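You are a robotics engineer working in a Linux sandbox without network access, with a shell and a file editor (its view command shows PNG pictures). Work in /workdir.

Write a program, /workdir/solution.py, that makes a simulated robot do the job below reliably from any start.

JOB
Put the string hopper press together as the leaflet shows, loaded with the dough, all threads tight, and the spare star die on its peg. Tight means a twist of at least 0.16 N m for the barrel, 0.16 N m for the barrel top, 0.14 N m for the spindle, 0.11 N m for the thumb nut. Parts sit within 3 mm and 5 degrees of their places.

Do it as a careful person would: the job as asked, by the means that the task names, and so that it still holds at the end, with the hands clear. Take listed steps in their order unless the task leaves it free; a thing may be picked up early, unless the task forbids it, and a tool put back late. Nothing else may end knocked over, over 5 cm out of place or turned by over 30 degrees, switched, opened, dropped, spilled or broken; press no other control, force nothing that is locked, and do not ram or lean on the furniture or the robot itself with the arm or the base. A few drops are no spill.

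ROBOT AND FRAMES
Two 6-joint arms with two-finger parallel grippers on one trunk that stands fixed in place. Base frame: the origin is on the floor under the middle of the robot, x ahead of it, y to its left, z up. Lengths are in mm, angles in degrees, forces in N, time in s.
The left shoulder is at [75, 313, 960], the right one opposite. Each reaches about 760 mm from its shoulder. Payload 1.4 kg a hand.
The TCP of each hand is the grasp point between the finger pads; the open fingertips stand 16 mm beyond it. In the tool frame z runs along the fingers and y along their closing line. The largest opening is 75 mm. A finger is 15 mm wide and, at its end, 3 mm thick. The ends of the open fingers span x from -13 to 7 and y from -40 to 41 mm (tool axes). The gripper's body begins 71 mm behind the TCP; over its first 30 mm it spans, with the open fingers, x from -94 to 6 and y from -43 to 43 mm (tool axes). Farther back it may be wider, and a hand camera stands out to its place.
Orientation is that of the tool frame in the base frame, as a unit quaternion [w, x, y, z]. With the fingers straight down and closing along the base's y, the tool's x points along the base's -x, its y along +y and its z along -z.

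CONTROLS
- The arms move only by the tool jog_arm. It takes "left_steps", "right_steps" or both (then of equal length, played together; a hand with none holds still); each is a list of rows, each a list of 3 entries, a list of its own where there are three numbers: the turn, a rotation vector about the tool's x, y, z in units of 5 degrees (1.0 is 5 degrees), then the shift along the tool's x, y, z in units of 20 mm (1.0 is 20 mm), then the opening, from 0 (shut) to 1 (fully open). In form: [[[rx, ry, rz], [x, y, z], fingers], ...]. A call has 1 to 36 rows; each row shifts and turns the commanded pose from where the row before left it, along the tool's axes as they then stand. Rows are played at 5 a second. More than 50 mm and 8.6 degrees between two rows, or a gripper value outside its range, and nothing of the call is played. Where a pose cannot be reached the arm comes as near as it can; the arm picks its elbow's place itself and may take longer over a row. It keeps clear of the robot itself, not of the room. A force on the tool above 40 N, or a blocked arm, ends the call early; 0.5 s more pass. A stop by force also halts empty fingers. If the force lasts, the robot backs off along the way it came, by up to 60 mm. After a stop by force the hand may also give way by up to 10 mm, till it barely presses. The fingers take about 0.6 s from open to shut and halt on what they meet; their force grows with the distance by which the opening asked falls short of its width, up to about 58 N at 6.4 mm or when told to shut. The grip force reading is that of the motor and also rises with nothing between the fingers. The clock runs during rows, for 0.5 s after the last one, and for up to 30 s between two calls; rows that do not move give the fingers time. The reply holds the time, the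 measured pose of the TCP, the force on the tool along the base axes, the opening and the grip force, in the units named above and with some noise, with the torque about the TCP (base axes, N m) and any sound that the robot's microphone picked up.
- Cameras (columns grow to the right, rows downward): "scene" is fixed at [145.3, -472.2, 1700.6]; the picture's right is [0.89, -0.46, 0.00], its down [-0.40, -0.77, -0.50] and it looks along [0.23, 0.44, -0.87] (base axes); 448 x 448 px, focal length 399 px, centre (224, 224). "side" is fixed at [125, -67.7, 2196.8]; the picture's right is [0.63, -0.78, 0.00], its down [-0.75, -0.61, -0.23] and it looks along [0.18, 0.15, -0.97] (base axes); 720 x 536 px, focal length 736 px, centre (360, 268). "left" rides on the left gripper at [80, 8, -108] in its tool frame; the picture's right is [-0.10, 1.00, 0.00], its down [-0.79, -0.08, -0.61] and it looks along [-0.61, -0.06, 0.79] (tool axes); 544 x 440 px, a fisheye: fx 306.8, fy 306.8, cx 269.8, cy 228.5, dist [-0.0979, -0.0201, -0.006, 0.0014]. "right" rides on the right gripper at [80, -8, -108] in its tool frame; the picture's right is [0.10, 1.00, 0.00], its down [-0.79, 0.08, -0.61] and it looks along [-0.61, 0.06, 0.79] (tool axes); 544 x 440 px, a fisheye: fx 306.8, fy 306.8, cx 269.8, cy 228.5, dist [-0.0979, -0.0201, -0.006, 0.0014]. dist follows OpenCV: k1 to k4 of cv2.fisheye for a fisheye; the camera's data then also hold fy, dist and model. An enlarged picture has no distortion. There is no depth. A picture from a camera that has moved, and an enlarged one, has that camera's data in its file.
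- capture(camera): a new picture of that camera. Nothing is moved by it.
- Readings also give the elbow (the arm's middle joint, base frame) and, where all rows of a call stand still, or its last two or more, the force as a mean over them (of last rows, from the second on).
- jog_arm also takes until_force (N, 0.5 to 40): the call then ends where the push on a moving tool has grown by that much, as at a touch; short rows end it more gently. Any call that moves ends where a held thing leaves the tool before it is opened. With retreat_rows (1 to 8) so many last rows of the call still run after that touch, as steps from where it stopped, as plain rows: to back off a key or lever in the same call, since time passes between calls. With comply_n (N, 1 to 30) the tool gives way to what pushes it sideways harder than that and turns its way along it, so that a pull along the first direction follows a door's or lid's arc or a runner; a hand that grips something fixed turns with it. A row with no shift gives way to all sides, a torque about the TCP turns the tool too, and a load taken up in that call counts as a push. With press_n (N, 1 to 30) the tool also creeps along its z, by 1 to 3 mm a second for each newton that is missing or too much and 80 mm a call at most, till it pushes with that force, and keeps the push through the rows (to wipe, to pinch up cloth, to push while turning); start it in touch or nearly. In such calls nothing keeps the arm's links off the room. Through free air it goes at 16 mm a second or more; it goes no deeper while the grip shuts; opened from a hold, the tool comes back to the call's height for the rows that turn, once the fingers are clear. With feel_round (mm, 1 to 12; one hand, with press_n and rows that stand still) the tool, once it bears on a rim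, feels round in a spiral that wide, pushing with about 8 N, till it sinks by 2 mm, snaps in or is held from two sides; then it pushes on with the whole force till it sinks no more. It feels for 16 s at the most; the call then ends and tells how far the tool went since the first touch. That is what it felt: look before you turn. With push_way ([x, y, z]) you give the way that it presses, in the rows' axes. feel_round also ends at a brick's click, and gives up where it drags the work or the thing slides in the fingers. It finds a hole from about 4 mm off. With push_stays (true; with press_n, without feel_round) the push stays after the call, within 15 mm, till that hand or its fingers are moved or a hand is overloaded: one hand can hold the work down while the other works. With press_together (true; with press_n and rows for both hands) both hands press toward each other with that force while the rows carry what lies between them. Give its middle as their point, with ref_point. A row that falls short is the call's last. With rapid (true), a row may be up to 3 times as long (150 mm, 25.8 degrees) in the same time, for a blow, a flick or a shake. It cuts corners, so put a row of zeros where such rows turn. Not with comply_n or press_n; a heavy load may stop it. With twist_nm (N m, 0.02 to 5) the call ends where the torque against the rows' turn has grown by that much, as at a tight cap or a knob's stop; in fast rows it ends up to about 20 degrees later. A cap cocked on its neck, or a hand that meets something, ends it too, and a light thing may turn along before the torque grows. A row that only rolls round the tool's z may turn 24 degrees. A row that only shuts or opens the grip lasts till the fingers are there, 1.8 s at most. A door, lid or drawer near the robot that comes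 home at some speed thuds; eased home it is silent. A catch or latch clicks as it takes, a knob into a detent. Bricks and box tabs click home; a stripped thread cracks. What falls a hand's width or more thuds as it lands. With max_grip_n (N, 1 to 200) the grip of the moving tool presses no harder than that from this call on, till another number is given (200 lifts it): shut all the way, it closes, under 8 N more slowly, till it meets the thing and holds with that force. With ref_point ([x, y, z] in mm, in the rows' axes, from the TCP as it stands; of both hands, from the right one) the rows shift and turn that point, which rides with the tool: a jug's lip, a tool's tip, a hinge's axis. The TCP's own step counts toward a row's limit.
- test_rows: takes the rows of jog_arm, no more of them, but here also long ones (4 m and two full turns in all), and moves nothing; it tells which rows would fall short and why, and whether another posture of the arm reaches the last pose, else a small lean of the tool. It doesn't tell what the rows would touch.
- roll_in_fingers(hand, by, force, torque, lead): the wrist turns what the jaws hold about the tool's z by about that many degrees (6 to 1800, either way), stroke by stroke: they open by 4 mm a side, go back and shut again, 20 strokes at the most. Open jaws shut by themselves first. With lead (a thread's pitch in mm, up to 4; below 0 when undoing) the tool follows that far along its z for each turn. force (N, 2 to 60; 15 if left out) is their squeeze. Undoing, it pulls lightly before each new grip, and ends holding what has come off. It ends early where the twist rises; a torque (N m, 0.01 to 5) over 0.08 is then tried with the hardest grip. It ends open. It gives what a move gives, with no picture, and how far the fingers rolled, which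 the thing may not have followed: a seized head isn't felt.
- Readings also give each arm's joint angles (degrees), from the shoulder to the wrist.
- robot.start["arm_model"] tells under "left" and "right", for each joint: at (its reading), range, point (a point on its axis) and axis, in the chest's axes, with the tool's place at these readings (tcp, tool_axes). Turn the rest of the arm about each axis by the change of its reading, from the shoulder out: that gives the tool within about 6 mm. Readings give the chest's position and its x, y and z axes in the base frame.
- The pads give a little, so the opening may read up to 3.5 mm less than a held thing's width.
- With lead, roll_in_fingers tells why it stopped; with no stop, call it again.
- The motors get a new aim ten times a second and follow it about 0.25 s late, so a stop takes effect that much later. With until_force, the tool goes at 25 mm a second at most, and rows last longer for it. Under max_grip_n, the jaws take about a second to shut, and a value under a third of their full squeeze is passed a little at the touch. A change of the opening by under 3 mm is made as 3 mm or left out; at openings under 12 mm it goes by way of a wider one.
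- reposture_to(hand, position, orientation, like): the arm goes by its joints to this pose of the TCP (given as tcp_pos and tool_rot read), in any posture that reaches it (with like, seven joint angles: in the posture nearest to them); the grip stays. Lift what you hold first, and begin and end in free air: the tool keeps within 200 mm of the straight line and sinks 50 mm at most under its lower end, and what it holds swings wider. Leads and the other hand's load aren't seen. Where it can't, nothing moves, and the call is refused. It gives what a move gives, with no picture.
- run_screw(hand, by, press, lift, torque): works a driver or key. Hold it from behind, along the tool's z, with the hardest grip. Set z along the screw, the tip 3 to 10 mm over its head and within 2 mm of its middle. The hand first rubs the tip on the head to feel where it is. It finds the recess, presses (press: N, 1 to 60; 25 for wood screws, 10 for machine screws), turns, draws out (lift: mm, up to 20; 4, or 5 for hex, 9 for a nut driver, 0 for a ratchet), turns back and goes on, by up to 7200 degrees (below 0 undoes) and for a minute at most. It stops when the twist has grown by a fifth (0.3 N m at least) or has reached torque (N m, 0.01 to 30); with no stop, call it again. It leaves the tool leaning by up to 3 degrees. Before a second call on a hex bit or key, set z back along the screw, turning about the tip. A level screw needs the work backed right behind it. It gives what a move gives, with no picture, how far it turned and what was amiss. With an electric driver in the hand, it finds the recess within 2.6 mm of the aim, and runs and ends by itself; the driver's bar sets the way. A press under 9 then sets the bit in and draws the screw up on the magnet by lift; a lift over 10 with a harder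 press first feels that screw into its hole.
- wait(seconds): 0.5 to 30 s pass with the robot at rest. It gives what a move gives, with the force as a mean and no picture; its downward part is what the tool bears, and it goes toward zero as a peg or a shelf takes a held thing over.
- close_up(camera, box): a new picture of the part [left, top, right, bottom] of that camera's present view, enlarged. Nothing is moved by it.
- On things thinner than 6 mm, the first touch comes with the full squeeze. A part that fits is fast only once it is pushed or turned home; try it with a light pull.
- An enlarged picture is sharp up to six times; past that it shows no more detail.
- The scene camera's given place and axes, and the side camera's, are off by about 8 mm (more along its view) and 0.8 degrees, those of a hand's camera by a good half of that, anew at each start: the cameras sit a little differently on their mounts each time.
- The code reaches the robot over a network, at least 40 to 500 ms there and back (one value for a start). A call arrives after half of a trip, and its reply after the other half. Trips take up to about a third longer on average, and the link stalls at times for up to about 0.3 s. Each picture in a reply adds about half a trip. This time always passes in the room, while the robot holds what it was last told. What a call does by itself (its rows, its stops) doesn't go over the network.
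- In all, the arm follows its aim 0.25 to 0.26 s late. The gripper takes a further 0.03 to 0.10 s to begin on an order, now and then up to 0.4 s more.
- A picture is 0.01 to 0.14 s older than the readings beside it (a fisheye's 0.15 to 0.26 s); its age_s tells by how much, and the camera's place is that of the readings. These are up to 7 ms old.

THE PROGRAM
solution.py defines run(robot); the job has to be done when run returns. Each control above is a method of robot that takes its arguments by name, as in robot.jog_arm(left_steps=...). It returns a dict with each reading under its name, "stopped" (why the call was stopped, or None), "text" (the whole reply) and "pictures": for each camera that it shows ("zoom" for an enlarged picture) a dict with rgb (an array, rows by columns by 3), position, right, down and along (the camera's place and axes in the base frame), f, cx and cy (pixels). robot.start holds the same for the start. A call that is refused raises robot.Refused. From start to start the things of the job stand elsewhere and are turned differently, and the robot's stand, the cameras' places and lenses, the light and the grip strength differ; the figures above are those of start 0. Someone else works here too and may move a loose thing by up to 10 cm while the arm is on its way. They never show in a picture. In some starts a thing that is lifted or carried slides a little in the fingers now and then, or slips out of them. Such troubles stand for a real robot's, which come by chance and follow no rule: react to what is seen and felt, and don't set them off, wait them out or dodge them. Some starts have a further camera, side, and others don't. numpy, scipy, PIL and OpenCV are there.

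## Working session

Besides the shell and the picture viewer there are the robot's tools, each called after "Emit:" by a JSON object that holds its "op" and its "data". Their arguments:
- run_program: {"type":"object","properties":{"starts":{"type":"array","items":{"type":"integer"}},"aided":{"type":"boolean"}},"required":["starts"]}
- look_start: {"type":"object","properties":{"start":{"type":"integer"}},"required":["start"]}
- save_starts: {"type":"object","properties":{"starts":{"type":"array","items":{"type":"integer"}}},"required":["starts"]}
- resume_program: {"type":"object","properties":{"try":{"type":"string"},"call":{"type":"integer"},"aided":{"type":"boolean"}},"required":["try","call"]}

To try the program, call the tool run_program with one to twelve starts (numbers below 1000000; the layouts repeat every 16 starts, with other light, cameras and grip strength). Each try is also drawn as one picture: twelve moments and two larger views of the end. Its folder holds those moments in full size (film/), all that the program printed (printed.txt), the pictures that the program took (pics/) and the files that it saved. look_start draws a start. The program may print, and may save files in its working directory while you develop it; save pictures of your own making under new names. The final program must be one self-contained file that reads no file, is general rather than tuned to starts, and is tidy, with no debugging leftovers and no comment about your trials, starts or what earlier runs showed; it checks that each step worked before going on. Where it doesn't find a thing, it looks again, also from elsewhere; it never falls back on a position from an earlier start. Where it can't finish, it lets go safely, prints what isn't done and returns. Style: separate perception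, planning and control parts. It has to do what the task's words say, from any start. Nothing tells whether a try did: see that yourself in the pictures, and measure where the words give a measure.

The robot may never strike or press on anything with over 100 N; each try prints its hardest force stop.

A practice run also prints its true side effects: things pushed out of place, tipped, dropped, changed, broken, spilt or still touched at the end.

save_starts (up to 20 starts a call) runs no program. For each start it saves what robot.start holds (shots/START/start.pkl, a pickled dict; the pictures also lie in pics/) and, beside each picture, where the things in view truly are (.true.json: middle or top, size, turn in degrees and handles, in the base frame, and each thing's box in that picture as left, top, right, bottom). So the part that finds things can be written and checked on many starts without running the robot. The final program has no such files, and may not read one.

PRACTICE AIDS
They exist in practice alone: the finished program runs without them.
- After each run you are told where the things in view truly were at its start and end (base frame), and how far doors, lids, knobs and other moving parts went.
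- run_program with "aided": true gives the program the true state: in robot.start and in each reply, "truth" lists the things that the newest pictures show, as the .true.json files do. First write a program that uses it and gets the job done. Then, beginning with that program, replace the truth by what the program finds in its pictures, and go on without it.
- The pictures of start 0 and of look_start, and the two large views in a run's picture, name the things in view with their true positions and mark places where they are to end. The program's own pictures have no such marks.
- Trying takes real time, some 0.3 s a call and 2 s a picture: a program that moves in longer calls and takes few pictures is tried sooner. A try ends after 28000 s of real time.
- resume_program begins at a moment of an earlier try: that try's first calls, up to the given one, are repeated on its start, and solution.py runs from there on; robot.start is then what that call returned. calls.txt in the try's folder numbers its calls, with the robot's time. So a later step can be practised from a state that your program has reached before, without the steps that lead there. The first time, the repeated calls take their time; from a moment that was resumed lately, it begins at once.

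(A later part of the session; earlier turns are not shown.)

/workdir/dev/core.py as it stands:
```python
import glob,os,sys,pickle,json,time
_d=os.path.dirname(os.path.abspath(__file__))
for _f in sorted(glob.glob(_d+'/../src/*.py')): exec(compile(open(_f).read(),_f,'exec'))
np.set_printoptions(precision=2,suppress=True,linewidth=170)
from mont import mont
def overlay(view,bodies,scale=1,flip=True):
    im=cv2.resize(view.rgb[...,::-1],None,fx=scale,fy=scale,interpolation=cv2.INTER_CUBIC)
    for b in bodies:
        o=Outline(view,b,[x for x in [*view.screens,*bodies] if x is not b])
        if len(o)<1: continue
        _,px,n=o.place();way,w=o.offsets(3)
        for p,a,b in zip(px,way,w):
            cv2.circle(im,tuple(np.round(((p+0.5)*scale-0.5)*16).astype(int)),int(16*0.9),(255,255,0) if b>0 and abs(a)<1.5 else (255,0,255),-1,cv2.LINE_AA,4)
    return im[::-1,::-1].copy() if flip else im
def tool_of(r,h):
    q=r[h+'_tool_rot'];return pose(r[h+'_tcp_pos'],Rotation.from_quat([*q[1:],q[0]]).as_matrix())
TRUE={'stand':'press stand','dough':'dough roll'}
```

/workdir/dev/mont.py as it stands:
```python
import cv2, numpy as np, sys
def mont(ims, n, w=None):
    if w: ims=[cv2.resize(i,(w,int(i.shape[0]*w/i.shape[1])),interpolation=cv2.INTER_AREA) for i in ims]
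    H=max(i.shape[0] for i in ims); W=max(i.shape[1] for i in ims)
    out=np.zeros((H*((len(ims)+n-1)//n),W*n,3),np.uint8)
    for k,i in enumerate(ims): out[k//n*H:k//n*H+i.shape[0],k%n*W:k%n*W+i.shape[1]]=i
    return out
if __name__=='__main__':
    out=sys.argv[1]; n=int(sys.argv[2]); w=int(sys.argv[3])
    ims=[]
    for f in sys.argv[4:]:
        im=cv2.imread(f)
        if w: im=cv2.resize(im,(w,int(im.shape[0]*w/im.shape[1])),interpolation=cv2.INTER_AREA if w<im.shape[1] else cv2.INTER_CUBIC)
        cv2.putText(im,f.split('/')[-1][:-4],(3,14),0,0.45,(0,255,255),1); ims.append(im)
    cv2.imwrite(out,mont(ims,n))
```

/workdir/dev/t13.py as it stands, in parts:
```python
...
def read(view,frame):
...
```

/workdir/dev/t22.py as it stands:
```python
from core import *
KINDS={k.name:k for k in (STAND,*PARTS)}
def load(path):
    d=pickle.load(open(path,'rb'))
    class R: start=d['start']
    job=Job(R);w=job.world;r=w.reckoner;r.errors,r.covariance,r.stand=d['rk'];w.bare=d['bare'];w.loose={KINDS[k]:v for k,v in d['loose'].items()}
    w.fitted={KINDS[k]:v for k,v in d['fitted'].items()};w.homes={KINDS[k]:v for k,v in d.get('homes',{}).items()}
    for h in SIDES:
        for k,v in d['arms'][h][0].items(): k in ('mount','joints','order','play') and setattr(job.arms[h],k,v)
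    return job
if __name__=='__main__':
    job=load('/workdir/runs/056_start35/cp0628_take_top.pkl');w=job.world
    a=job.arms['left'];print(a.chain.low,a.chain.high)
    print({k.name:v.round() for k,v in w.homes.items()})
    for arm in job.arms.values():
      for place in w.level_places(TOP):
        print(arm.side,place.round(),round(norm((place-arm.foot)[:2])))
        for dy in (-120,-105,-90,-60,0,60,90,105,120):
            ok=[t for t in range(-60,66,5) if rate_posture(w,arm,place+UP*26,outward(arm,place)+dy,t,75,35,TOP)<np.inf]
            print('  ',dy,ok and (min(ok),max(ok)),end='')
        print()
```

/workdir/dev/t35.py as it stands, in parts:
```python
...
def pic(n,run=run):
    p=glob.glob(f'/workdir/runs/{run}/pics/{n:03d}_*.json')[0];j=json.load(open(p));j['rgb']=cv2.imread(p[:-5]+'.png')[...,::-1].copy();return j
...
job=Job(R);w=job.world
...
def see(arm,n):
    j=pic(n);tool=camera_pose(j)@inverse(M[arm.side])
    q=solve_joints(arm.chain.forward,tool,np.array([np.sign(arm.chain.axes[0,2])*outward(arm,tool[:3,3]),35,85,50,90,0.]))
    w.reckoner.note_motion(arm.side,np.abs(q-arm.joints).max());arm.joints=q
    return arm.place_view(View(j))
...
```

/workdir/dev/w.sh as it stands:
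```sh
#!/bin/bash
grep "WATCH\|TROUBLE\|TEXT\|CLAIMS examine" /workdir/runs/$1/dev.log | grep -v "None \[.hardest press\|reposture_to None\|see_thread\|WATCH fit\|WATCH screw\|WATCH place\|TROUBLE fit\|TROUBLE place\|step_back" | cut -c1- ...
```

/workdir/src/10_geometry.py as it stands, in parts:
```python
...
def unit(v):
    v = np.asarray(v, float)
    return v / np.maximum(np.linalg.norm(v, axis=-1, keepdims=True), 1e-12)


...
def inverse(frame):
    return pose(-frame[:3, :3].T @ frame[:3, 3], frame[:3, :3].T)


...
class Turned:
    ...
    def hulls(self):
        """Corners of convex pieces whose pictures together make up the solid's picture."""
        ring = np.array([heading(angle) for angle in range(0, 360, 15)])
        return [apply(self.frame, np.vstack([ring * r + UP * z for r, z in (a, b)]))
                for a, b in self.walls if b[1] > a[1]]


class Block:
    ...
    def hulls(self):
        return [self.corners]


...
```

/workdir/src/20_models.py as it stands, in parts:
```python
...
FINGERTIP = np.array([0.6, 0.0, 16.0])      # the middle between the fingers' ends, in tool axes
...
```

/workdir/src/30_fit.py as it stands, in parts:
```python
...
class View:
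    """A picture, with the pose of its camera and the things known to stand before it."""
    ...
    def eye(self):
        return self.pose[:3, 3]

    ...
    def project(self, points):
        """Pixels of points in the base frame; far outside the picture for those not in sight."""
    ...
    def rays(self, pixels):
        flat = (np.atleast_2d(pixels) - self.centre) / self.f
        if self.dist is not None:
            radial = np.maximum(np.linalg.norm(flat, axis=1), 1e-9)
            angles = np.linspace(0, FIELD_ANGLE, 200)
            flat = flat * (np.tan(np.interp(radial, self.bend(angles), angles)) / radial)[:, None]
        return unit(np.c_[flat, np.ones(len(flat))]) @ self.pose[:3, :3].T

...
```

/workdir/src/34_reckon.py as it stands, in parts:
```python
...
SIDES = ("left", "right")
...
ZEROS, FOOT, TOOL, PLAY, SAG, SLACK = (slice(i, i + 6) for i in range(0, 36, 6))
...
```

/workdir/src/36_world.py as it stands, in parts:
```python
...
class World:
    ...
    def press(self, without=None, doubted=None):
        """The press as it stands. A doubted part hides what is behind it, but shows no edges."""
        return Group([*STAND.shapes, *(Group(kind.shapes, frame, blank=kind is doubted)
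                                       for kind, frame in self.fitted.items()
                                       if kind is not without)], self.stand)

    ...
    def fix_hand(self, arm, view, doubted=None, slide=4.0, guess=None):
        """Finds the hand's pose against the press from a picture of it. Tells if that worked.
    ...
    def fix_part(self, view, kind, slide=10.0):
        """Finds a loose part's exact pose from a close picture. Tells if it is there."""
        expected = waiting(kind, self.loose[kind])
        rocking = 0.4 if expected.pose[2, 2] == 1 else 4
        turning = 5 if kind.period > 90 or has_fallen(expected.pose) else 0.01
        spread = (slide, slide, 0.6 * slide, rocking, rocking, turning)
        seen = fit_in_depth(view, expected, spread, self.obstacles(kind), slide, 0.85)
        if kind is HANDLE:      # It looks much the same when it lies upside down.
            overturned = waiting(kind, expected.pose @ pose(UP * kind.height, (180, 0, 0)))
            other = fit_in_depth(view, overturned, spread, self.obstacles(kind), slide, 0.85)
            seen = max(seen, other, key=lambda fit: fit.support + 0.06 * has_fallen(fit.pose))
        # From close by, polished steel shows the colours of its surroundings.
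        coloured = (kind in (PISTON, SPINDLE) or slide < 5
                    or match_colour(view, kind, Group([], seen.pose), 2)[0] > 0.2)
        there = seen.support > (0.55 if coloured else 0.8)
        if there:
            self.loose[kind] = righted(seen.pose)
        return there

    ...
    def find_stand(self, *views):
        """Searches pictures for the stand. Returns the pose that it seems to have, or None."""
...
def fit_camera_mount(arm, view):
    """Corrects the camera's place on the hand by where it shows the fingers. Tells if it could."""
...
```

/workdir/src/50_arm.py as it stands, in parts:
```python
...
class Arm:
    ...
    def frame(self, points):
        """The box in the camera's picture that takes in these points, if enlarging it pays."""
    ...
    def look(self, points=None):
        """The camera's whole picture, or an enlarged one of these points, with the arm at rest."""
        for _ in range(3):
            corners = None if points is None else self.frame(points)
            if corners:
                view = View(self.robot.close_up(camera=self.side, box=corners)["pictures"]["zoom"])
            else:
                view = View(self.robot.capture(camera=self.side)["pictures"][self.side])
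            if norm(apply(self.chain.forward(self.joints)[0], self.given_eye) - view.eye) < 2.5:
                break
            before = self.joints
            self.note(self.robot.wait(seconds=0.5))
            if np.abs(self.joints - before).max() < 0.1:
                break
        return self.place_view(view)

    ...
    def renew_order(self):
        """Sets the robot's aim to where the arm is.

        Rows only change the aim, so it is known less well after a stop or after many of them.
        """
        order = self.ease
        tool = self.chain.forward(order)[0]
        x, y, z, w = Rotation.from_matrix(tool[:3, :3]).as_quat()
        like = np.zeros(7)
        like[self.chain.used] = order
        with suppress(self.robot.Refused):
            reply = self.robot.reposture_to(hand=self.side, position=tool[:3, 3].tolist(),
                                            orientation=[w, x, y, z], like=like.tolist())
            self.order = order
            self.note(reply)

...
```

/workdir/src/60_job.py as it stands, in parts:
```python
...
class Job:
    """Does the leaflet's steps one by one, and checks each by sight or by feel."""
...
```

```bash
cd /workdir && dev/w.sh 069_start74 200; grep "fit fit_in_depth" runs/069_start74/dev.log | cut -c1-60; ls runs/069_start74/film
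```

```text
[594] WATCH plan_righting cross handle right lean -180 grasp -88 45 release [ 391. -206.  721.] -113 -55 left -80
[606] WATCH take cross handle  off [  88. -243.] z 19 yaw 59 tilt 1 stand [386. -50.] -147 
[621] WATCH put_back cross handle  off [  10. -211.] z 4 yaw -129 tilt 180 stand [386. -50.] -147 
[622] WATCH flipped ([396.0, -261.0, 731.0], [724.0, 739.0], 84.0, 180)
[625] WATCH locate cross handle  off [  10. -211.] z 4 yaw -129 tilt 180 stand [386. -50.] -147 
[628] TROUBLE take cross handle the cross handle lies the other way up ([396.0, -261.0, 731.0], [724.0, 739.0], 84.0, 180)
[631] WATCH plan_righting cross handle right lean 179 grasp 76 45 release [ 391. -206.  721.] -113 -55 left 279
[640] WATCH take cross handle  off [   8. -211.] z 19 yaw -129 tilt 180 stand [386. -50.] -147 
[655] WATCH put_back cross handle  off [  12. -209.] z 4 yaw -128 tilt 0 stand [386. -50.] -147 
[658] WATCH locate cross handle  off [  12. -209.] z 4 yaw -128 tilt 0 stand [386. -50.] -147 
[667] WATCH take cross handle  off [  13. -209.] z 21 yaw -128 tilt 0 stand [386. -50.] -147 
[670] WATCH bring cross handle  off [ 2. -1.] z 263 yaw -23 tilt 1 stand [386. -50.] -147 8.999999944332226
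[693] WATCH put_in cross handle  off [-0.  1.] z 235 yaw -22 tilt 1 stand [386. -50.] -147 
[696] WATCH confirm cross handle est z 234.0 off [-0. -0.] z 234 yaw -22 tilt 0 stand [386. -50.] -147 
[696] WATCH put_back None  None 
[698] WATCH put_back None  None 
[698] WATCH put_back None  None 
[597] fit fit_in_depth sup 0.96 d [2.11 8.5  2.51 0.19 0.3  
[597] fit fit_in_depth sup 0.59 d [ 2.24  7.58 -5.14 -0.29 -
[597] fit fit_in_depth sup 0.65 d [2.19 8.21 2.5  0.3  0.1  
[597] fit fit_in_depth sup 0.50 d [ 2.3   3.32 -5.12  0.1  -
[597] fit fit_in_depth sup 0.60 d [2.1  9.95 2.69 0.07 0.02 
[597] fit fit_in_depth sup 0.40 d [ 2.83 -4.8  -9.31  0.07  
[604] fit fit_in_depth sup 0.89 d [ 0.09 -1.08  0.14 -0.02  
[604] fit fit_in_depth sup 0.53 d [ 0.05  0.66  0.24 -0.12  
[604] fit fit_in_depth sup 0.53 d [ 0.05  0.67  0.24 -0.12  
[604] fit fit_in_depth sup 0.59 d [ 0.16 -1.77  0.1   0.02  
[604] fit fit_in_depth sup 0.33 d [-1.64  3.14  2.84 -0.58  
[604] fit fit_in_depth sup 0.60 d [ 0.16 -1.77  0.1   0.02  
[628] fit fit_in_depth sup 0.83 d [ 1.41  1.25  3.4   0.09  
[628] fit fit_in_depth sup 0.83 d [ 1.42  1.29  3.35  0.11  
[628] fit fit_in_depth sup 0.83 d [ 1.4   1.19  3.46  0.09  
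[628] fit fit_in_depth sup 0.74 d [ 0.98 -1.2   6.2   0.04  
[628] fit fit_in_depth sup 0.83 d [ 1.45  1.38  3.24  0.14 -
[628] fit fit_in_depth sup 0.97 d [ 0.96 -0.9  -1.16  0.11  
[635] fit fit_in_depth sup 0.97 d [-0.1   0.01  0.32 -0.04  
[635] fit fit_in_depth sup 0.78 d [-0.2  -0.91  0.93 -0.33  
[635] fit fit_in_depth sup 0.67 d [-0.22 -0.96  7.66  0.51  
[635] fit fit_in_depth sup 0.69 d [ 1.64 11.26  2.4   1.38 -
[635] fit fit_in_depth sup 0.66 d [-0.22 -0.92  7.65  0.5   
[635] fit fit_in_depth sup 0.67 d [ 1.65 11.36  2.36  1.31 -
[638] fit fit_in_depth sup 0.89 d [-0.21 -0.25 -0.49  0.09 -
[638] fit fit_in_depth sup 0.65 d [-0.08 -0.48 -0.27 -0.1  -
[638] fit fit_in_depth sup 0.64 d [-0.08 -0.48 -0.27 -0.09 -
[638] fit fit_in_depth sup 0.64 d [-0.08 -0.48 -0.26 -0.09 -
[638] fit fit_in_depth sup 0.49 d [ 1.8  -1.57  2.58  0.42 -
[638] fit fit_in_depth sup 0.64 d [-0.08 -0.47 -0.27 -0.09 -
[661] fit fit_in_depth sup 0.97 d [ 1.3   2.17  1.38  0.47  
[661] fit fit_in_depth sup 0.75 d [ 1.16  1.45  1.31  0.67  
[661] fit fit_in_depth sup 0.70 d [ 1.23  2.35  1.75  0.52 -
[661] fit fit_in_depth sup 0.81 d [ 1.3   1.49 -6.59  0.11  
[661] fit fit_in_depth sup 0.80 d [ 1.3   1.51 -6.56  0.12  
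[661] fit fit_in_depth sup 0.82 d [ 1.3   1.51 -6.56  0.11  
[665] fit fit_in_depth sup 0.96 d [-0.02  0.44 -0.22  0.54  
[665] fit fit_in_depth sup 0.74 d [ 0.02  0.35 -0.25  0.5   
[665] fit fit_in_depth sup 0.73 d [ 0.02  0.35 -0.25  0.5   
[665] fit fit_in_depth sup 0.74 d [ 0.02  0.34 -0.25  0.5   
[665] fit fit_in_depth sup 0.73 d [ 0.02  0.35 -0.25  0.5   
[665] fit fit_in_depth sup 0.70 d [-0.01 -0.7  -0.77  0.64  
00_1031s.png
01_1031s.png
02_1086s.png
03_1086s.png
04_1086s.png
05_1144s.png
06_1144s.png
07_1209s.png
08_1209s.png
09_1209s.png
10_1245s.png
11_1245s.png
```

View /workdir/runs/069_start74/film.png

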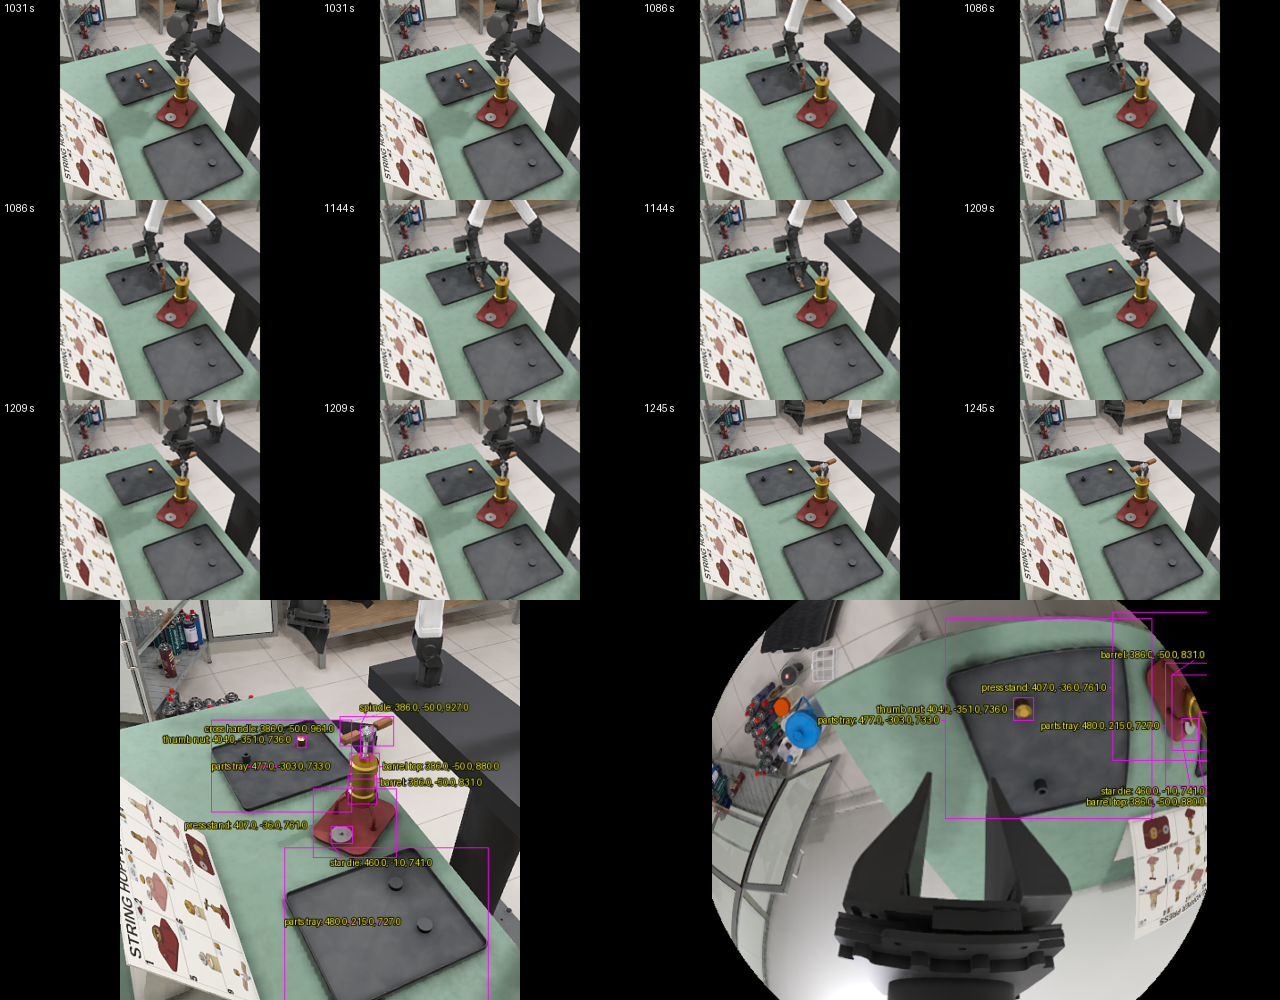

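```bash
cd /workdir && sed -i 's/fit.support + 0.06 \* has_fallen/fit.support + 0.04 * has_fallen/' src/36_world.py; cat runs/066_start71/printed.txt; awk '{printf "%s:%s ", $1, $4} NR>=125{exit}' runs/066_start71/calls.txt | sed 's/reposture_to/R/g; s/jog_arm/j/g; s/close_up/ZOOM/g; s/capture/CAP/g'; echo; echo;  awk '{printf "%s:%s ", $1, $4} NR>=125{exit}' runs/067_start71/calls.txt | sed 's/reposture_to/R/g; s/jog_arm/j/g; s/close_up/ZOOM/g; s/capture/CAP/g'; echo; ls runs/066_start71/pics | grep png | sort -n | head -50 | tr '\n' ' '; cat dev/t35.py
```

```text
Attempt 1 to fit the barrel top failed: the barrel top is not to be seen on its thread.
Attempt 2 to fit the barrel top failed: the barrel top is not to be seen on its thread.
Attempt 3 to fit the barrel top failed: the barrel top is not to be seen on its thread.
Attempt 4 to fit the barrel top failed: the barrel top does not get tight.
Attempt 5 to fit the barrel top failed: the barrel top does not get tight.
The press is together, and the star die is on its peg.
1:R 2:j 3:R 4:j 5:ZOOM 6:CAP 7:ZOOM 8:R 9:j 10:ZOOM 11:R 12:j 13:ZOOM 14:R 15:j 16:ZOOM 17:R 18:j 19:ZOOM 20:R 21:j 22:CAP 23:R 24:j 25:CAP 26:R 27:j 28:R 29:j 30:ZOOM 31:CAP 32:ZOOM 33:R 34:j 35:ZOOM 36:CAP 37:R 38:j 39:ZOOM 40:CAP 41:R 42:j 43:ZOOM 44:R 45:j 46:CAP 47:R 48:j 49:CAP 50:R 51:j 52:ZOOM 53:j 54:j 55:j 56:j 57:R 58:j 59:j 60:j 61:j 62:j 63:j 64:j 65:j 66:j 67:j 68:j 69:j 70:j 71:j 72:ZOOM 73:CAP 74:R 75:j 76:j 77:j 78:ZOOM 79:ZOOM 80:j 81:R 82:j 83:ZOOM 84:j 85:j 86:j 87:j 88:ZOOM 89:CAP 90:j 91:j 92:j 93:j 94:j 95:ZOOM 96:j 97:j 98:j 99:j 100:j 101:j 102:j 103:j 104:j 105:ZOOM 106:j 107:j 108:ZOOM 109:j 110:ZOOM 111:j 112:j 113:j 114:j 115:j 116:j 117:j 118:ZOOM 119:j 120:j 121:j 122:j 123:j 124:j 125:j 

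1:R 2:j 3:R 4:j 5:ZOOM 6:CAP 7:ZOOM 8:R 9:j 10:ZOOM 11:R 12:j 13:ZOOM 14:R 15:j 16:ZOOM 17:R 18:j 19:ZOOM 20:R 21:j 22:CAP 23:R 24:j 25:CAP 26:R 27:j 28:R 29:j 30:ZOOM 31:CAP 32:ZOOM 33:R 34:j 35:ZOOM 36:R 37:j 38:ZOOM 39:R 40:j 41:ZOOM 42:R 43:j 44:CAP 45:R 46:j 47:CAP 48:R 49:j 50:ZOOM 51:j 52:j 53:j 54:R 55:j 56:j 57:j 58:j 59:j 60:j 61:j 62:j 63:j 64:j 65:j 66:j 67:j 68:j 69:ZOOM 70:R 71:j 72:j 73:j 74:ZOOM 75:ZOOM 76:j 77:j 78:R 79:j 80:ZOOM 81:j 82:j 83:j 84:j 85:ZOOM 86:j 87:j 88:j 89:j 90:j 91:j 92:j 93:j 94:j 95:ZOOM 96:j 97:j 98:ZOOM 99:j 100:ZOOM 101:j 102:j 103:ZOOM 104:R 105:j 106:ZOOM 107:ZOOM 108:j 109:j 110:R 111:j 112:ZOOM 113:j 114:j 115:j 116:j 117:ZOOM 118:j 119:ZOOM 120:j 121:j 122:ZOOM 123:R 124:j 125:R 
000_left.png 000_right.png 000_scene.png 000_side.png 006_zoom.png 007_left.png 008_zoom.png 012_zoom.png 016_zoom.png 020_zoom.png 023_zoom.png 027_left.png 031_left.png 037_zoom.png 038_right.png 039_zoom.png 043_zoom.png 044_right.png 049_zoom.png 050_right.png 054_zoom.png 058_right.png 061_right.png 065_zoom.png 090_zoom.png 091_right.png 097_zoom.png 098_zoom.png 103_zoom.png 109_zoom.png 110_left.png 117_zoom.png 128_zoom.png 131_zoom.png 134_zoom.png 142_zoom.png 151_zoom.png 153_zoom.png 158_zoom.png 161_zoom.png 162_zoom.png 174_zoom.png 183_zoom.png 188_zoom.png 194_zoom.png 196_zoom.png 204_zoom.png 208_zoom.png 211_zoom.png 217_zoom.png from t22 import *
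import core
run=sys.argv[1] if len(sys.argv)>1 else '066_start71'
d=pickle.load(open(glob.glob('/workdir/runs/067_start71/cp*prepare*')[0],'rb'))
def pic(n,run=run):
    p=glob.glob(f'/workdir/runs/{run}/pics/{n:03d}_*.json')[0];j=json.load(open(p));j['rgb']=cv2.imread(p[:-5]+'.png')[...,::-1].copy();return j
class R: start=d['start']
job=Job(R);w=job.world
for s in('scene','side','left','right'):
    j=json.load(open(f'/workdir/runs/{run}/pics/000_{s}.json'));j['rgb']=cv2.imread(f'/workdir/runs/{run}/pics/000_{s}.png')[...,::-1].copy();R.start['pictures'][s]=j
job.spot_stand();print(w.stand[:3,3],yaw_of(w.stand))
M={s:a.mount.copy() for s,a in job.arms.items()}
_fit=fit_edges
def fit_edges(view,expected,spread,obstacles=(),slide=0.0,reach=8.0,start=None):
    r=_fit(view,expected,spread,obstacles,slide,reach,start)
    if sys._getframe(2).f_code.co_name=='fix_hand' : print('     fit sl',slide,'%.2f'%r.support,difference(r.pose,expected.pose))
    return r
core.fit_edges=fit_edges
def see(arm,n):
    j=pic(n);tool=camera_pose(j)@inverse(M[arm.side])
    q=solve_joints(arm.chain.forward,tool,np.array([np.sign(arm.chain.axes[0,2])*outward(arm,tool[:3,3]),35,85,50,90,0.]))
    w.reckoner.note_motion(arm.side,np.abs(q-arm.joints).max());arm.joints=q
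    return arm.place_view(View(j))
for side,m,first,rest in(('left',6,7,(8,12,16,20,23)),('right',37,38,(39,43,44,49,50,54))):
    arm=job.arms[side];print(side,'mount',fit_camera_mount(arm,see(arm,m)),difference(arm.mount,M[side]))
    v=see(arm,first);g=w.find_stand(v);print(' guess',g is not None and difference(g,w.stand));print(first,w.fix_hand(arm,v,slide=20,guess=g))
    for n in rest:
        v=see(arm,n);ok=w.fix_hand(arm,v,None,20);print(n,ok,'stand',w.stand[:3,3],'%.1f'%yaw_of(w.stand),'zeros',w.reckoner.errors[w.reckoner.slots[side]][:12])
        cv2.imwrite(f'/tmp/o{n}.jpg',overlay(v,[w.press()]))
```

```bash
cd /workdir && time python3 dev/t35.py 2>&1 | cut -c1-190 | tail -40
```

```text
[523.3   20.41 720.  ] 130.61115314820114
left mount True [ 1.47  4.9  -0.41  0.25 -0.26 -0.24]
 guess [  7.38 -17.14   1.22  -2.4   -0.13  -2.72]
     fit sl 20 0.95 [  7.39 -17.12   1.23  -2.39  -0.14  -2.74]
7 True
     fit sl 20 0.95 [-0.1   0.24  0.2  -0.06 -0.    0.08]
8 True stand [522.53  10.29 719.48] 126.8 zeros [ 0.97 -0.08  0.25  1.21  1.77 -0.52  0.01  0.19  0.05  0.11 -0.07 -0.11]
     fit sl 20 0.92 [0.26 0.25 0.31 0.25 0.21 0.1 ]
12 True stand [520.55   2.38 715.35] 126.4 zeros [ 1.76  0.31  0.42  0.38  1.88 -0.15  0.05  0.34  0.48  0.26 -0.08 -0.2 ]
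     fit sl 20 0.94 [ 1.77  0.38  1.79  0.34 -0.5   0.23]
16 True stand [512.6   -7.92 717.03] 125.7 zeros [ 3.    0.36  0.56  0.57  1.79  0.6   0.2   0.53  0.3   0.22 -0.28 -0.32]
     fit sl 20 0.94 [ 2.67  3.52 -0.14 -0.16 -0.21  0.13]
20 True stand [510.75  -9.68 718.4 ] 125.7 zeros [ 3.54  0.08  0.81  0.79  2.38  0.91  0.24  0.57  0.16 -0.29 -0.31 -0.37]
     fit sl 20 0.96 [-0.94  0.1  -0.58  0.39 -0.12  0.1 ]
23 True stand [507.05 -14.75 717.98] 125.5 zeros [ 4.2   0.11  0.8   0.9   2.4   1.28  0.31  0.66  0.21 -0.3  -0.22 -0.38]
right mount True [10.54 -1.59 -8.83  0.2   0.19 -0.22]
 guess [23.56 22.56 -2.84  0.3   2.27 -1.78]
     fit sl 20 0.92 [23.56 22.69 -2.58  0.58  2.1  -1.7 ]
38 True
     fit sl 20 0.92 [-1.76  1.46  1.02 -0.13  0.11 -0.01]
39 True stand [516.67 -15.52 728.09] 124.2 zeros [ -1.55  -3.38   4.26  -0.77   1.32  -1.26 -15.4   -8.2   -9.34   0.78  -1.15   0.92]
     fit sl 20 0.94 [-4.28  5.24  1.84  0.43  1.69 -0.11]
43 True stand [525.01 -22.06 727.49] 124.6 zeros [ -4.48  -3.58   3.73  -1.62   0.29  -4.39 -21.62   1.23  -9.2    0.4   -1.17   1.04]
     fit sl 20 0.93 [ 0.18 -0.02 -0.07 -0.02 -0.   -0.01]
44 True stand [524.89 -23.77 727.82] 124.6 zeros [ -4.91  -3.8    4.26  -1.65   0.22  -4.73 -21.5    2.93  -9.53   0.4   -1.38   1.14]
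     fit sl 20 0.93 [-5.05 -1.59 -9.65  0.53  0.17  0.01]
49 True stand [530.24 -23.01 721.64] 124.8 zeros [ -5.42  -0.15   1.56  -1.59  -0.38  -5.31 -25.73   3.47  -3.85   0.41  -2.87   1.09]
     fit sl 20 0.92 [ 0.2   0.07  0.09 -0.   -0.01 -0.  ]
50 True stand [530.49 -22.61 721.02] 124.8 zeros [ -5.38   0.72   1.4   -1.74  -0.32  -5.34 -25.74   3.42  -3.28   0.65  -3.26   1.09]
     fit sl 20 0.94 [0.31 2.08 0.82 0.47 0.04 0.15]
54 True stand [530.51 -23.37 720.18] 124.8 zeros [ -5.47   0.79   1.49  -1.71  -0.39  -5.5  -25.79   4.08  -2.5    0.51  -3.15   1.02]
real	0m12.360s
user	0m11.483s
sys	0m0.409s
```

```bash
cd /workdir && cat > dev/t40.py <<'E'
exec(open('/workdir/dev/t35.py').read().split("for side,m,first")[0].replace("from t22","import sys;sys.path.insert(0,'/workdir/dev')\nfrom t22"))
core.fit_edges=_fit
def boxinfo(arm,n):
    j=pic(n)
    if 'dist' in j: return ''
    b=arm.frame(np.vstack(w.press().hulls()))
    lens=View(arm.lens,np.eye(4));z=View(j,np.eye(4))
    c=lens.project(z.rays([[0,0],[543,0],[0,543],[543,543],[272,272]])*100)
    return 'replay box %s real corners %s'%(b,c.round().astype(int).tolist())
for side,m,first,rest in(('left',6,7,(8,12,16,20,23)),('right',37,38,(39,43,44,49,50,54))):
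    arm=job.arms[side];fit_camera_mount(arm,see(arm,m))
    v=see(arm,first);g=w.find_stand(v);w.fix_hand(arm,v,slide=20,guess=g)
    for n in rest:
        v=see(arm,n);print(n,boxinfo(arm,n));ok=w.fix_hand(arm,v,None,20)
E
python3 dev/t40.py | cut -c1-200; P=runs/066_start71/pics; python3 dev/mont.py /tmp/m.png 3 480 $P/037_zoom.png $P/038_right.png $P/039_zoom.png $P/043_zoom.png $P/049_zoom.png $P/054_zoom.png
```

```text
[523.3   20.41 720.  ] 130.61115314820114
8 replay box [182, 53, 338, 208] real corners [[179, 53], [339, 50], [163, 209], [352, 208], [257, 116]]
12 replay box [147, 8, 371, 232] real corners [[145, 9], [370, 3], [102, 232], [408, 232], [251, 78]]
16 replay box [182, 46, 349, 213] real corners [[181, 47], [352, 46], [164, 215], [368, 215], [266, 114]]
20 replay box [146, 16, 340, 210] real corners [[141, 16], [344, 4], [101, 212], [372, 210], [231, 77]]
23 replay box [174, 61, 311, 198] real corners [[170, 62], [312, 55], [154, 199], [319, 198], [236, 118]]
39 replay box [192, 89, 364, 261] real corners [[193, 87], [364, 89], [185, 263], [374, 262], [281, 166]]
43 replay box [169, 27, 392, 250] real corners [[166, 20], [389, 24], [136, 250], [422, 250], [282, 103]]
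44 
49 replay box [194, 64, 367, 237] real corners [[198, 58], [373, 63], [186, 238], [389, 237], [290, 135]]
50 
54 replay box [183, 57, 357, 231] real corners [[183, 56], [357, 56], [168, 232], [373, 232], [271, 129]]
```

View /tmp/m.png

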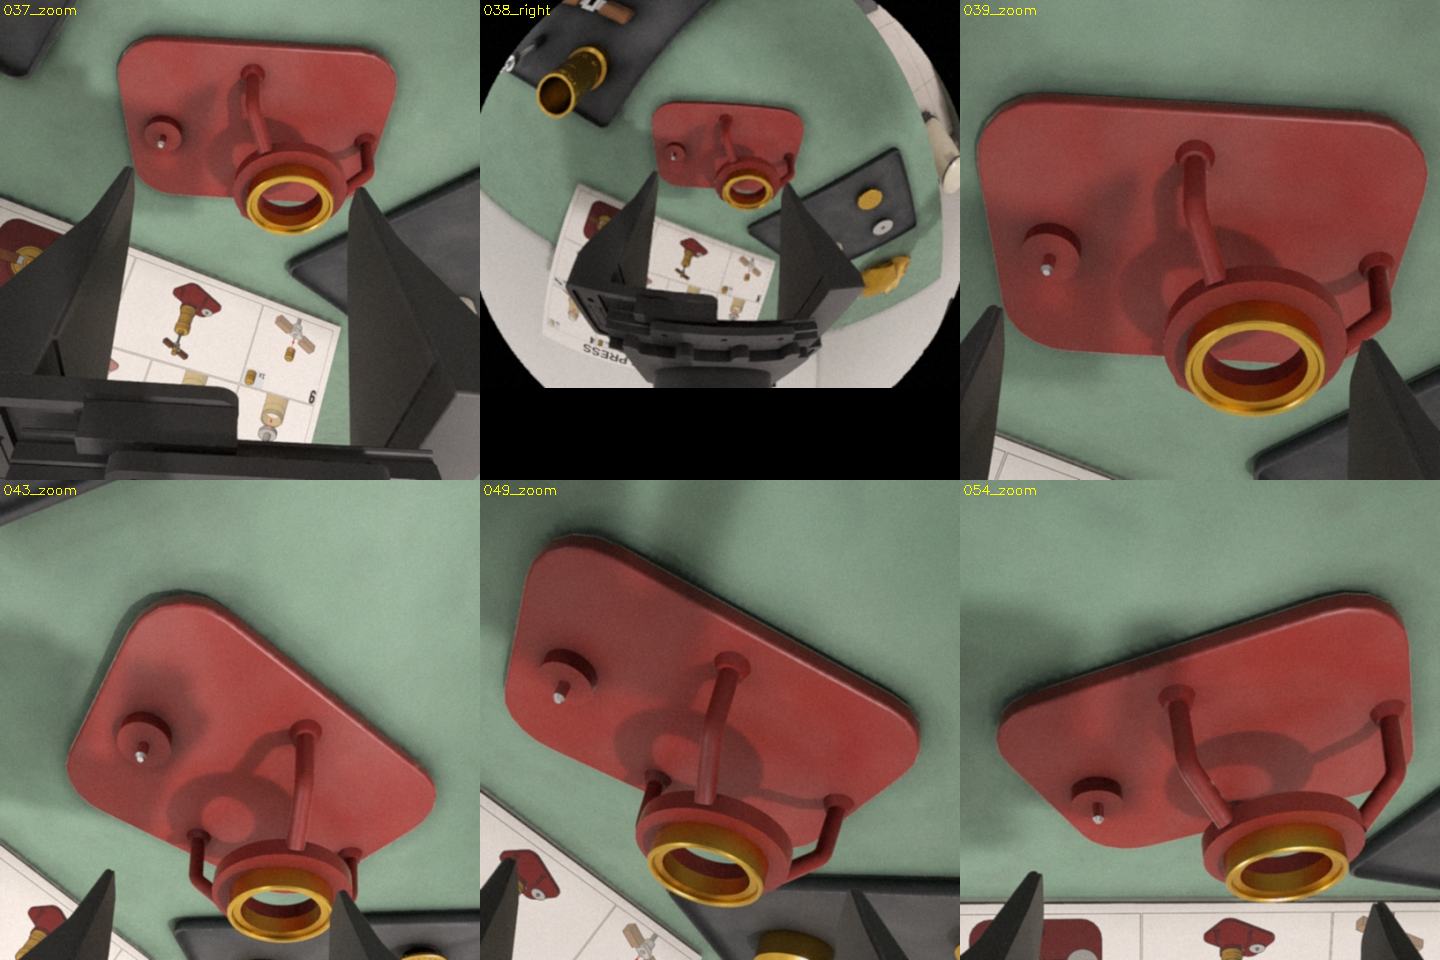

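```bash
cd /workdir && cat > dev/t41.py <<'E'
from t22 import *
rows=[]
for run in sorted(glob.glob('/workdir/runs/06[257]_*')):
    cp=sorted(glob.glob(run+'/cp*fit*'))
    if not cp: continue
    d=pickle.load(open(cp[-1],'rb'))
    class R: start=d['start']
    job=Job(R);e=d['rk'][0]
    for i,s in enumerate(SIDES):
        m0=job.arms[s].mount;m=d['arms'][s][0]['mount'];dm=(inverse(m0)@m)[:3,3];x=e[36*i:36*i+36]
        sight=unit(FINGERTIP-m0[:3,3]);along=(m[:3,3]-m0[:3,3])@sight
        rows.append((along,x[TOOL][:3]@sight))
        print(run[-11:],s[0],'mount cam axes',dm.round(1),'along %.1f'%along,'tool',x[TOOL][:3].round(1),'%.1f'%rows[-1][1],'foot',x[FOOT].round(1),'zeros',x[ZEROS].round(1))
rows=np.array(rows);print(np.corrcoef(rows.T)[0,1],rows.mean(0),rows.std(0))
E
python3 dev/t41.py
```

```text
062_start40 l mount cam axes [ 1.6 -1.2  0. ] along 0.1 tool [-0.3 -0.2 -0. ] 0.1 foot [ 9.8 -2.7  1.   0.2 -0.6 -0.1] zeros [-1.2  0.2  0.2  1.2  1.2 -2. ]
062_start40 r mount cam axes [-0.6 -6.7  4.3] along 4.8 tool [0.3 0.6 0.2] 0.0 foot [-9.9  2.3 -1.   0.7 -1.3  0.7] zeros [-0.6  2.2 -1.6 -3.9 -0.4  1.7]
062_start41 l mount cam axes [-0.7  5.9  9.7] along 9.2 tool [-0.3  0.5 -1. ] -0.6 foot [-13.8  -0.9   0.3   0.6   0.   -0. ] zeros [-1.2 -0.3 -0.5 -3.1 -0.2 -1.8]
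062_start41 r mount cam axes [-0.3 -1.5 -6.4] along -6.2 tool [-0.6  0.2  0. ] 0.3 foot [13.6  0.3 -0.2 -0.2 -1.2  0.7] zeros [ 1.3  0.7  0.1 -0.2  2.5 -0.4]
062_start43 l mount cam axes [ 3.  -1.3 -7.3] along -7.2 tool [-0.5 -0.  -0.2] 0.1 foot [ 2.1 -0.3 -1.4  0.4 -0.4  0.1] zeros [-0.8 -0.  -0.4  1.5 -0.7  2.4]
062_start43 r mount cam axes [1.6 3.  5.2] along 4.9 tool [ 0.2  0.2 -0.1] -0.2 foot [-2.2  0.3  1.4 -0.2 -0.7  0.2] zeros [ 0.3  0.4 -0.3 -1.4 -0.  -3. ]
062_start48 l mount cam axes [-0.  -3.5  3. ] along 3.3 tool [-0.4 -0.1 -0.2] 0.0 foot [-0.6  0.5  0.6 -0.  -0.8 -0.2] zeros [-0.2  0.5  0.1  1.7  1.7  2. ]
062_start48 r mount cam axes [ -8.   -3.8 -10.3] along -9.8 tool [-0.   0.3  0.1] 0.1 foot [ 0.9 -0.5 -0.6  0.2 -0.9  0.3] zeros [0.5 0.9 0.2 0.7 1.1 0.6]
062_start49 l mount cam axes [-1.5  1.6 -4.5] along -4.6 tool [-0.7 -0.  -0.4] 0.0 foot [-10.6   1.7   2.2   0.1  -1.    0.1] zeros [ 0.1  0.6 -0.  -2.4 -0.5  0.4]
062_start49 r mount cam axes [ 5.5  1.7 10.5] along 10.4 tool [-0.4 -0.6 -0.4] -0.1 foot [10.2 -1.8 -2.2 -0.4 -0.4  0.3] zeros [ 1.3 -0.  -0.8  2.9  2.7 -1.4]
062_start54 l mount cam axes [ 1.8 -5.6  7.3] along 7.7 tool [-0.5 -0.1 -0.6] -0.3 foot [ 1.6  2.5 -2.9  0.3 -0.8 -0.1] zeros [-0.5 -0.  -0.2 -2.6  1.5 -1.8]
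062_start54 r mount cam axes [ 1.7 -1.5 -0.7] along -0.5 tool [-0.6  0.  -0.4] -0.0 foot [-2.  -2.8  3.1 -1.  -0.6  0.1] zeros [ 1.6  0.3 -1.5 -6.7  0.4 -1.5]
062_start58 l mount cam axes [-3.8 -1.3  1.1] along 1.2 tool [-0.2  0.  -0. ] 0.1 foot [ 6.3  0.6 -1.2  0.2 -0.6 -0.2] zeros [ 1.9 -0.1  0.4  0.2  0.1  1.4]
062_start58 r mount cam axes [ 0.5 -6.3  0.5] along 1.1 tool [-0.   0.3  1.3] 1.2 foot [-5.9 -0.1  1.3  0.3 -0.7  0.7] zeros [-3.1  1.1  0.7  2.7  0.8  3.9]
065_start59 l mount cam axes [-1.1 -7.8  5.4] along 6.0 tool [-0.4  0.1  0. ] 0.2 foot [16.9  0.8 -0.1  0.3 -0.7 -0.2] zeros [ 2.2 -0.  -0.5  1.5 -0.8  2.6]
065_start59 r mount cam axes [-0.7 -1.9 -0.6] along -0.4 tool [ 0.4  0.4 -0.1] -0.3 foot [-17.1  -0.2  -0.    0.5  -1.2   0.5] zeros [-2.9  0.5 -0.3 -1.2  0.1 -3.1]
065_start64 l mount cam axes [ 1.5 -5.7  1.6] along 2.1 tool [-0.2 -0.2  0.8] 0.8 foot [ 4.6 -0.8  2.2 -0.1 -1.1 -0.1] zeros [0.8 0.7 0.4 1.1 1.6 2.2]
065_start64 r mount cam axes [-5.   4.2 14. ] along 13.6 tool [-0.   0.2  0.1] 0.1 foot [-4.2  0.7 -2.   0.2 -0.8  0. ] zeros [-0.3  0.8  0.6  0.9  1.2  0.7]
065_start65 l mount cam axes [-1.   0.8 -1.7] along -1.8 tool [-0.4  0.1 -0.3] -0.0 foot [-0.6  3.7  0.7  0.1 -0.8 -0.1] zeros [ 1.8  0.7 -0.2 -2.4 -0.4  0.5]
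065_start65 r mount cam axes [ 1.9 -1.5 -1.7] along -1.6 tool [-0.4 -0.4 -0.6] -0.3 foot [ 0.5 -3.4 -0.6 -0.7  0.1  0.2] zeros [-0.4  0.4 -1.2  2.6  2.8 -1.1]
065_start68 l mount cam axes [-3.6  4.4  6.8] along 6.4 tool [-0.2 -0.4  0. ] 0.1 foot [ 7.8 -1.3 -2.7 -0.  -0.4  0.1] zeros [0.6 0.1 0.1 2.9 1.1 1.2]
065_start68 r mount cam axes [-3.4 -4.8  7.6] along 8.0 tool [-0.2  0.2 -0. ] 0.1 foot [-7.6  1.5  2.8  0.3 -1.1  0.7] zeros [-2.   0.8  1.  -0.4 -1.8 -2.2]
065_start70 l mount cam axes [ 0.9 -1.7 -1.3] along -1.2 tool [-0.2 -0.  -1.1] -0.8 foot [ 2.9  1.9 -3.6  0.3 -0.6 -0.1] zeros [-0.4 -0.2 -0.3 -2.5  1.7 -1.5]
065_start70 r mount cam axes [ 0.1 -4.1 -4. ] along -3.6 tool [-0.4  0.3 -0.8] -0.5 foot [-3.5 -1.9  3.9 -1.4 -0.1 -0.2] zeros [ 1.6  0.2 -1.1 -6.8  0.6 -1.4]
065_start72 l mount cam axes [ 0.9 -1.2 -8.8] along -8.7 tool [-0.3 -0.3 -0.4] -0.1 foot [10.4 -3.6  0.5  0.1 -0.8  0.1] zeros [-1.   0.5  0.3  1.   1.1 -1.8]
065_start72 r mount cam axes [ 2.5  1.4 -0.5] along -0.6 tool [-0.1  0.6  0.1] 0.1 foot [-10.5   3.4  -0.2   0.8  -0.9  -0. ] zeros [-0.   2.5 -1.3 -4.2 -0.1  1.2]
065_start73 l mount cam axes [ 2.3  2.9 -3. ] along -3.3 tool [-0.2  0.4 -0.1] 0.0 foot [ 0.6  1.2  0.4  0.4 -0.1 -0.2] zeros [ 1.6 -0.1 -0.6 -3.2 -0.1 -1.6]
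065_start73 r mount cam axes [-1.   0.8 -9.7] along -9.8 tool [-0.2 -0.  -0.4] -0.2 foot [-0.6 -0.9 -0.2 -0.6 -1.2 -0.4] zeros [-0.3  0.5  0.1 -0.4  2.4  0.2]
065_start74 l mount cam axes [0.5 2.1 2.3] along 2.1 tool [-0.5 -0.3 -0.3] -0.0 foot [ 0.6  1.   0.6 -0.  -0.9 -0. ] zeros [ 0.8  0.6  0.4 -0.2 -0.2  0.7]
065_start74 r mount cam axes [-0.   0.6 -6.2] along -6.2 tool [-0.2  0.2  0.4] 0.4 foot [-0.6 -0.8 -0.6 -0.3 -0.6 -0.4] zeros [-1.2  0.5  0.   3.2  0.5  4.7]
067_start71 l mount cam axes [ 4.7 -1.3 -1.7] along -1.6 tool [-0.5  0.2  0. ] 0.3 foot [29.2 -6.6  0.2 -0.6 -1.1 -1. ] zeros [ 3.9  1.4 -0.3  1.2  2.3  1.2]
067_start71 r mount cam axes [ -0.5  -3.  -13.7] along -13.4 tool [ 0.   0.1 -0.2] -0.2 foot [-29.4   7.5  -0.1   0.1  -1.2   1.2] zeros [-6.6  0.   1.  -2.2 -0.4 -6.6]
-0.011239213680720426 [0.02 0.02] [6.32 0.36]
```

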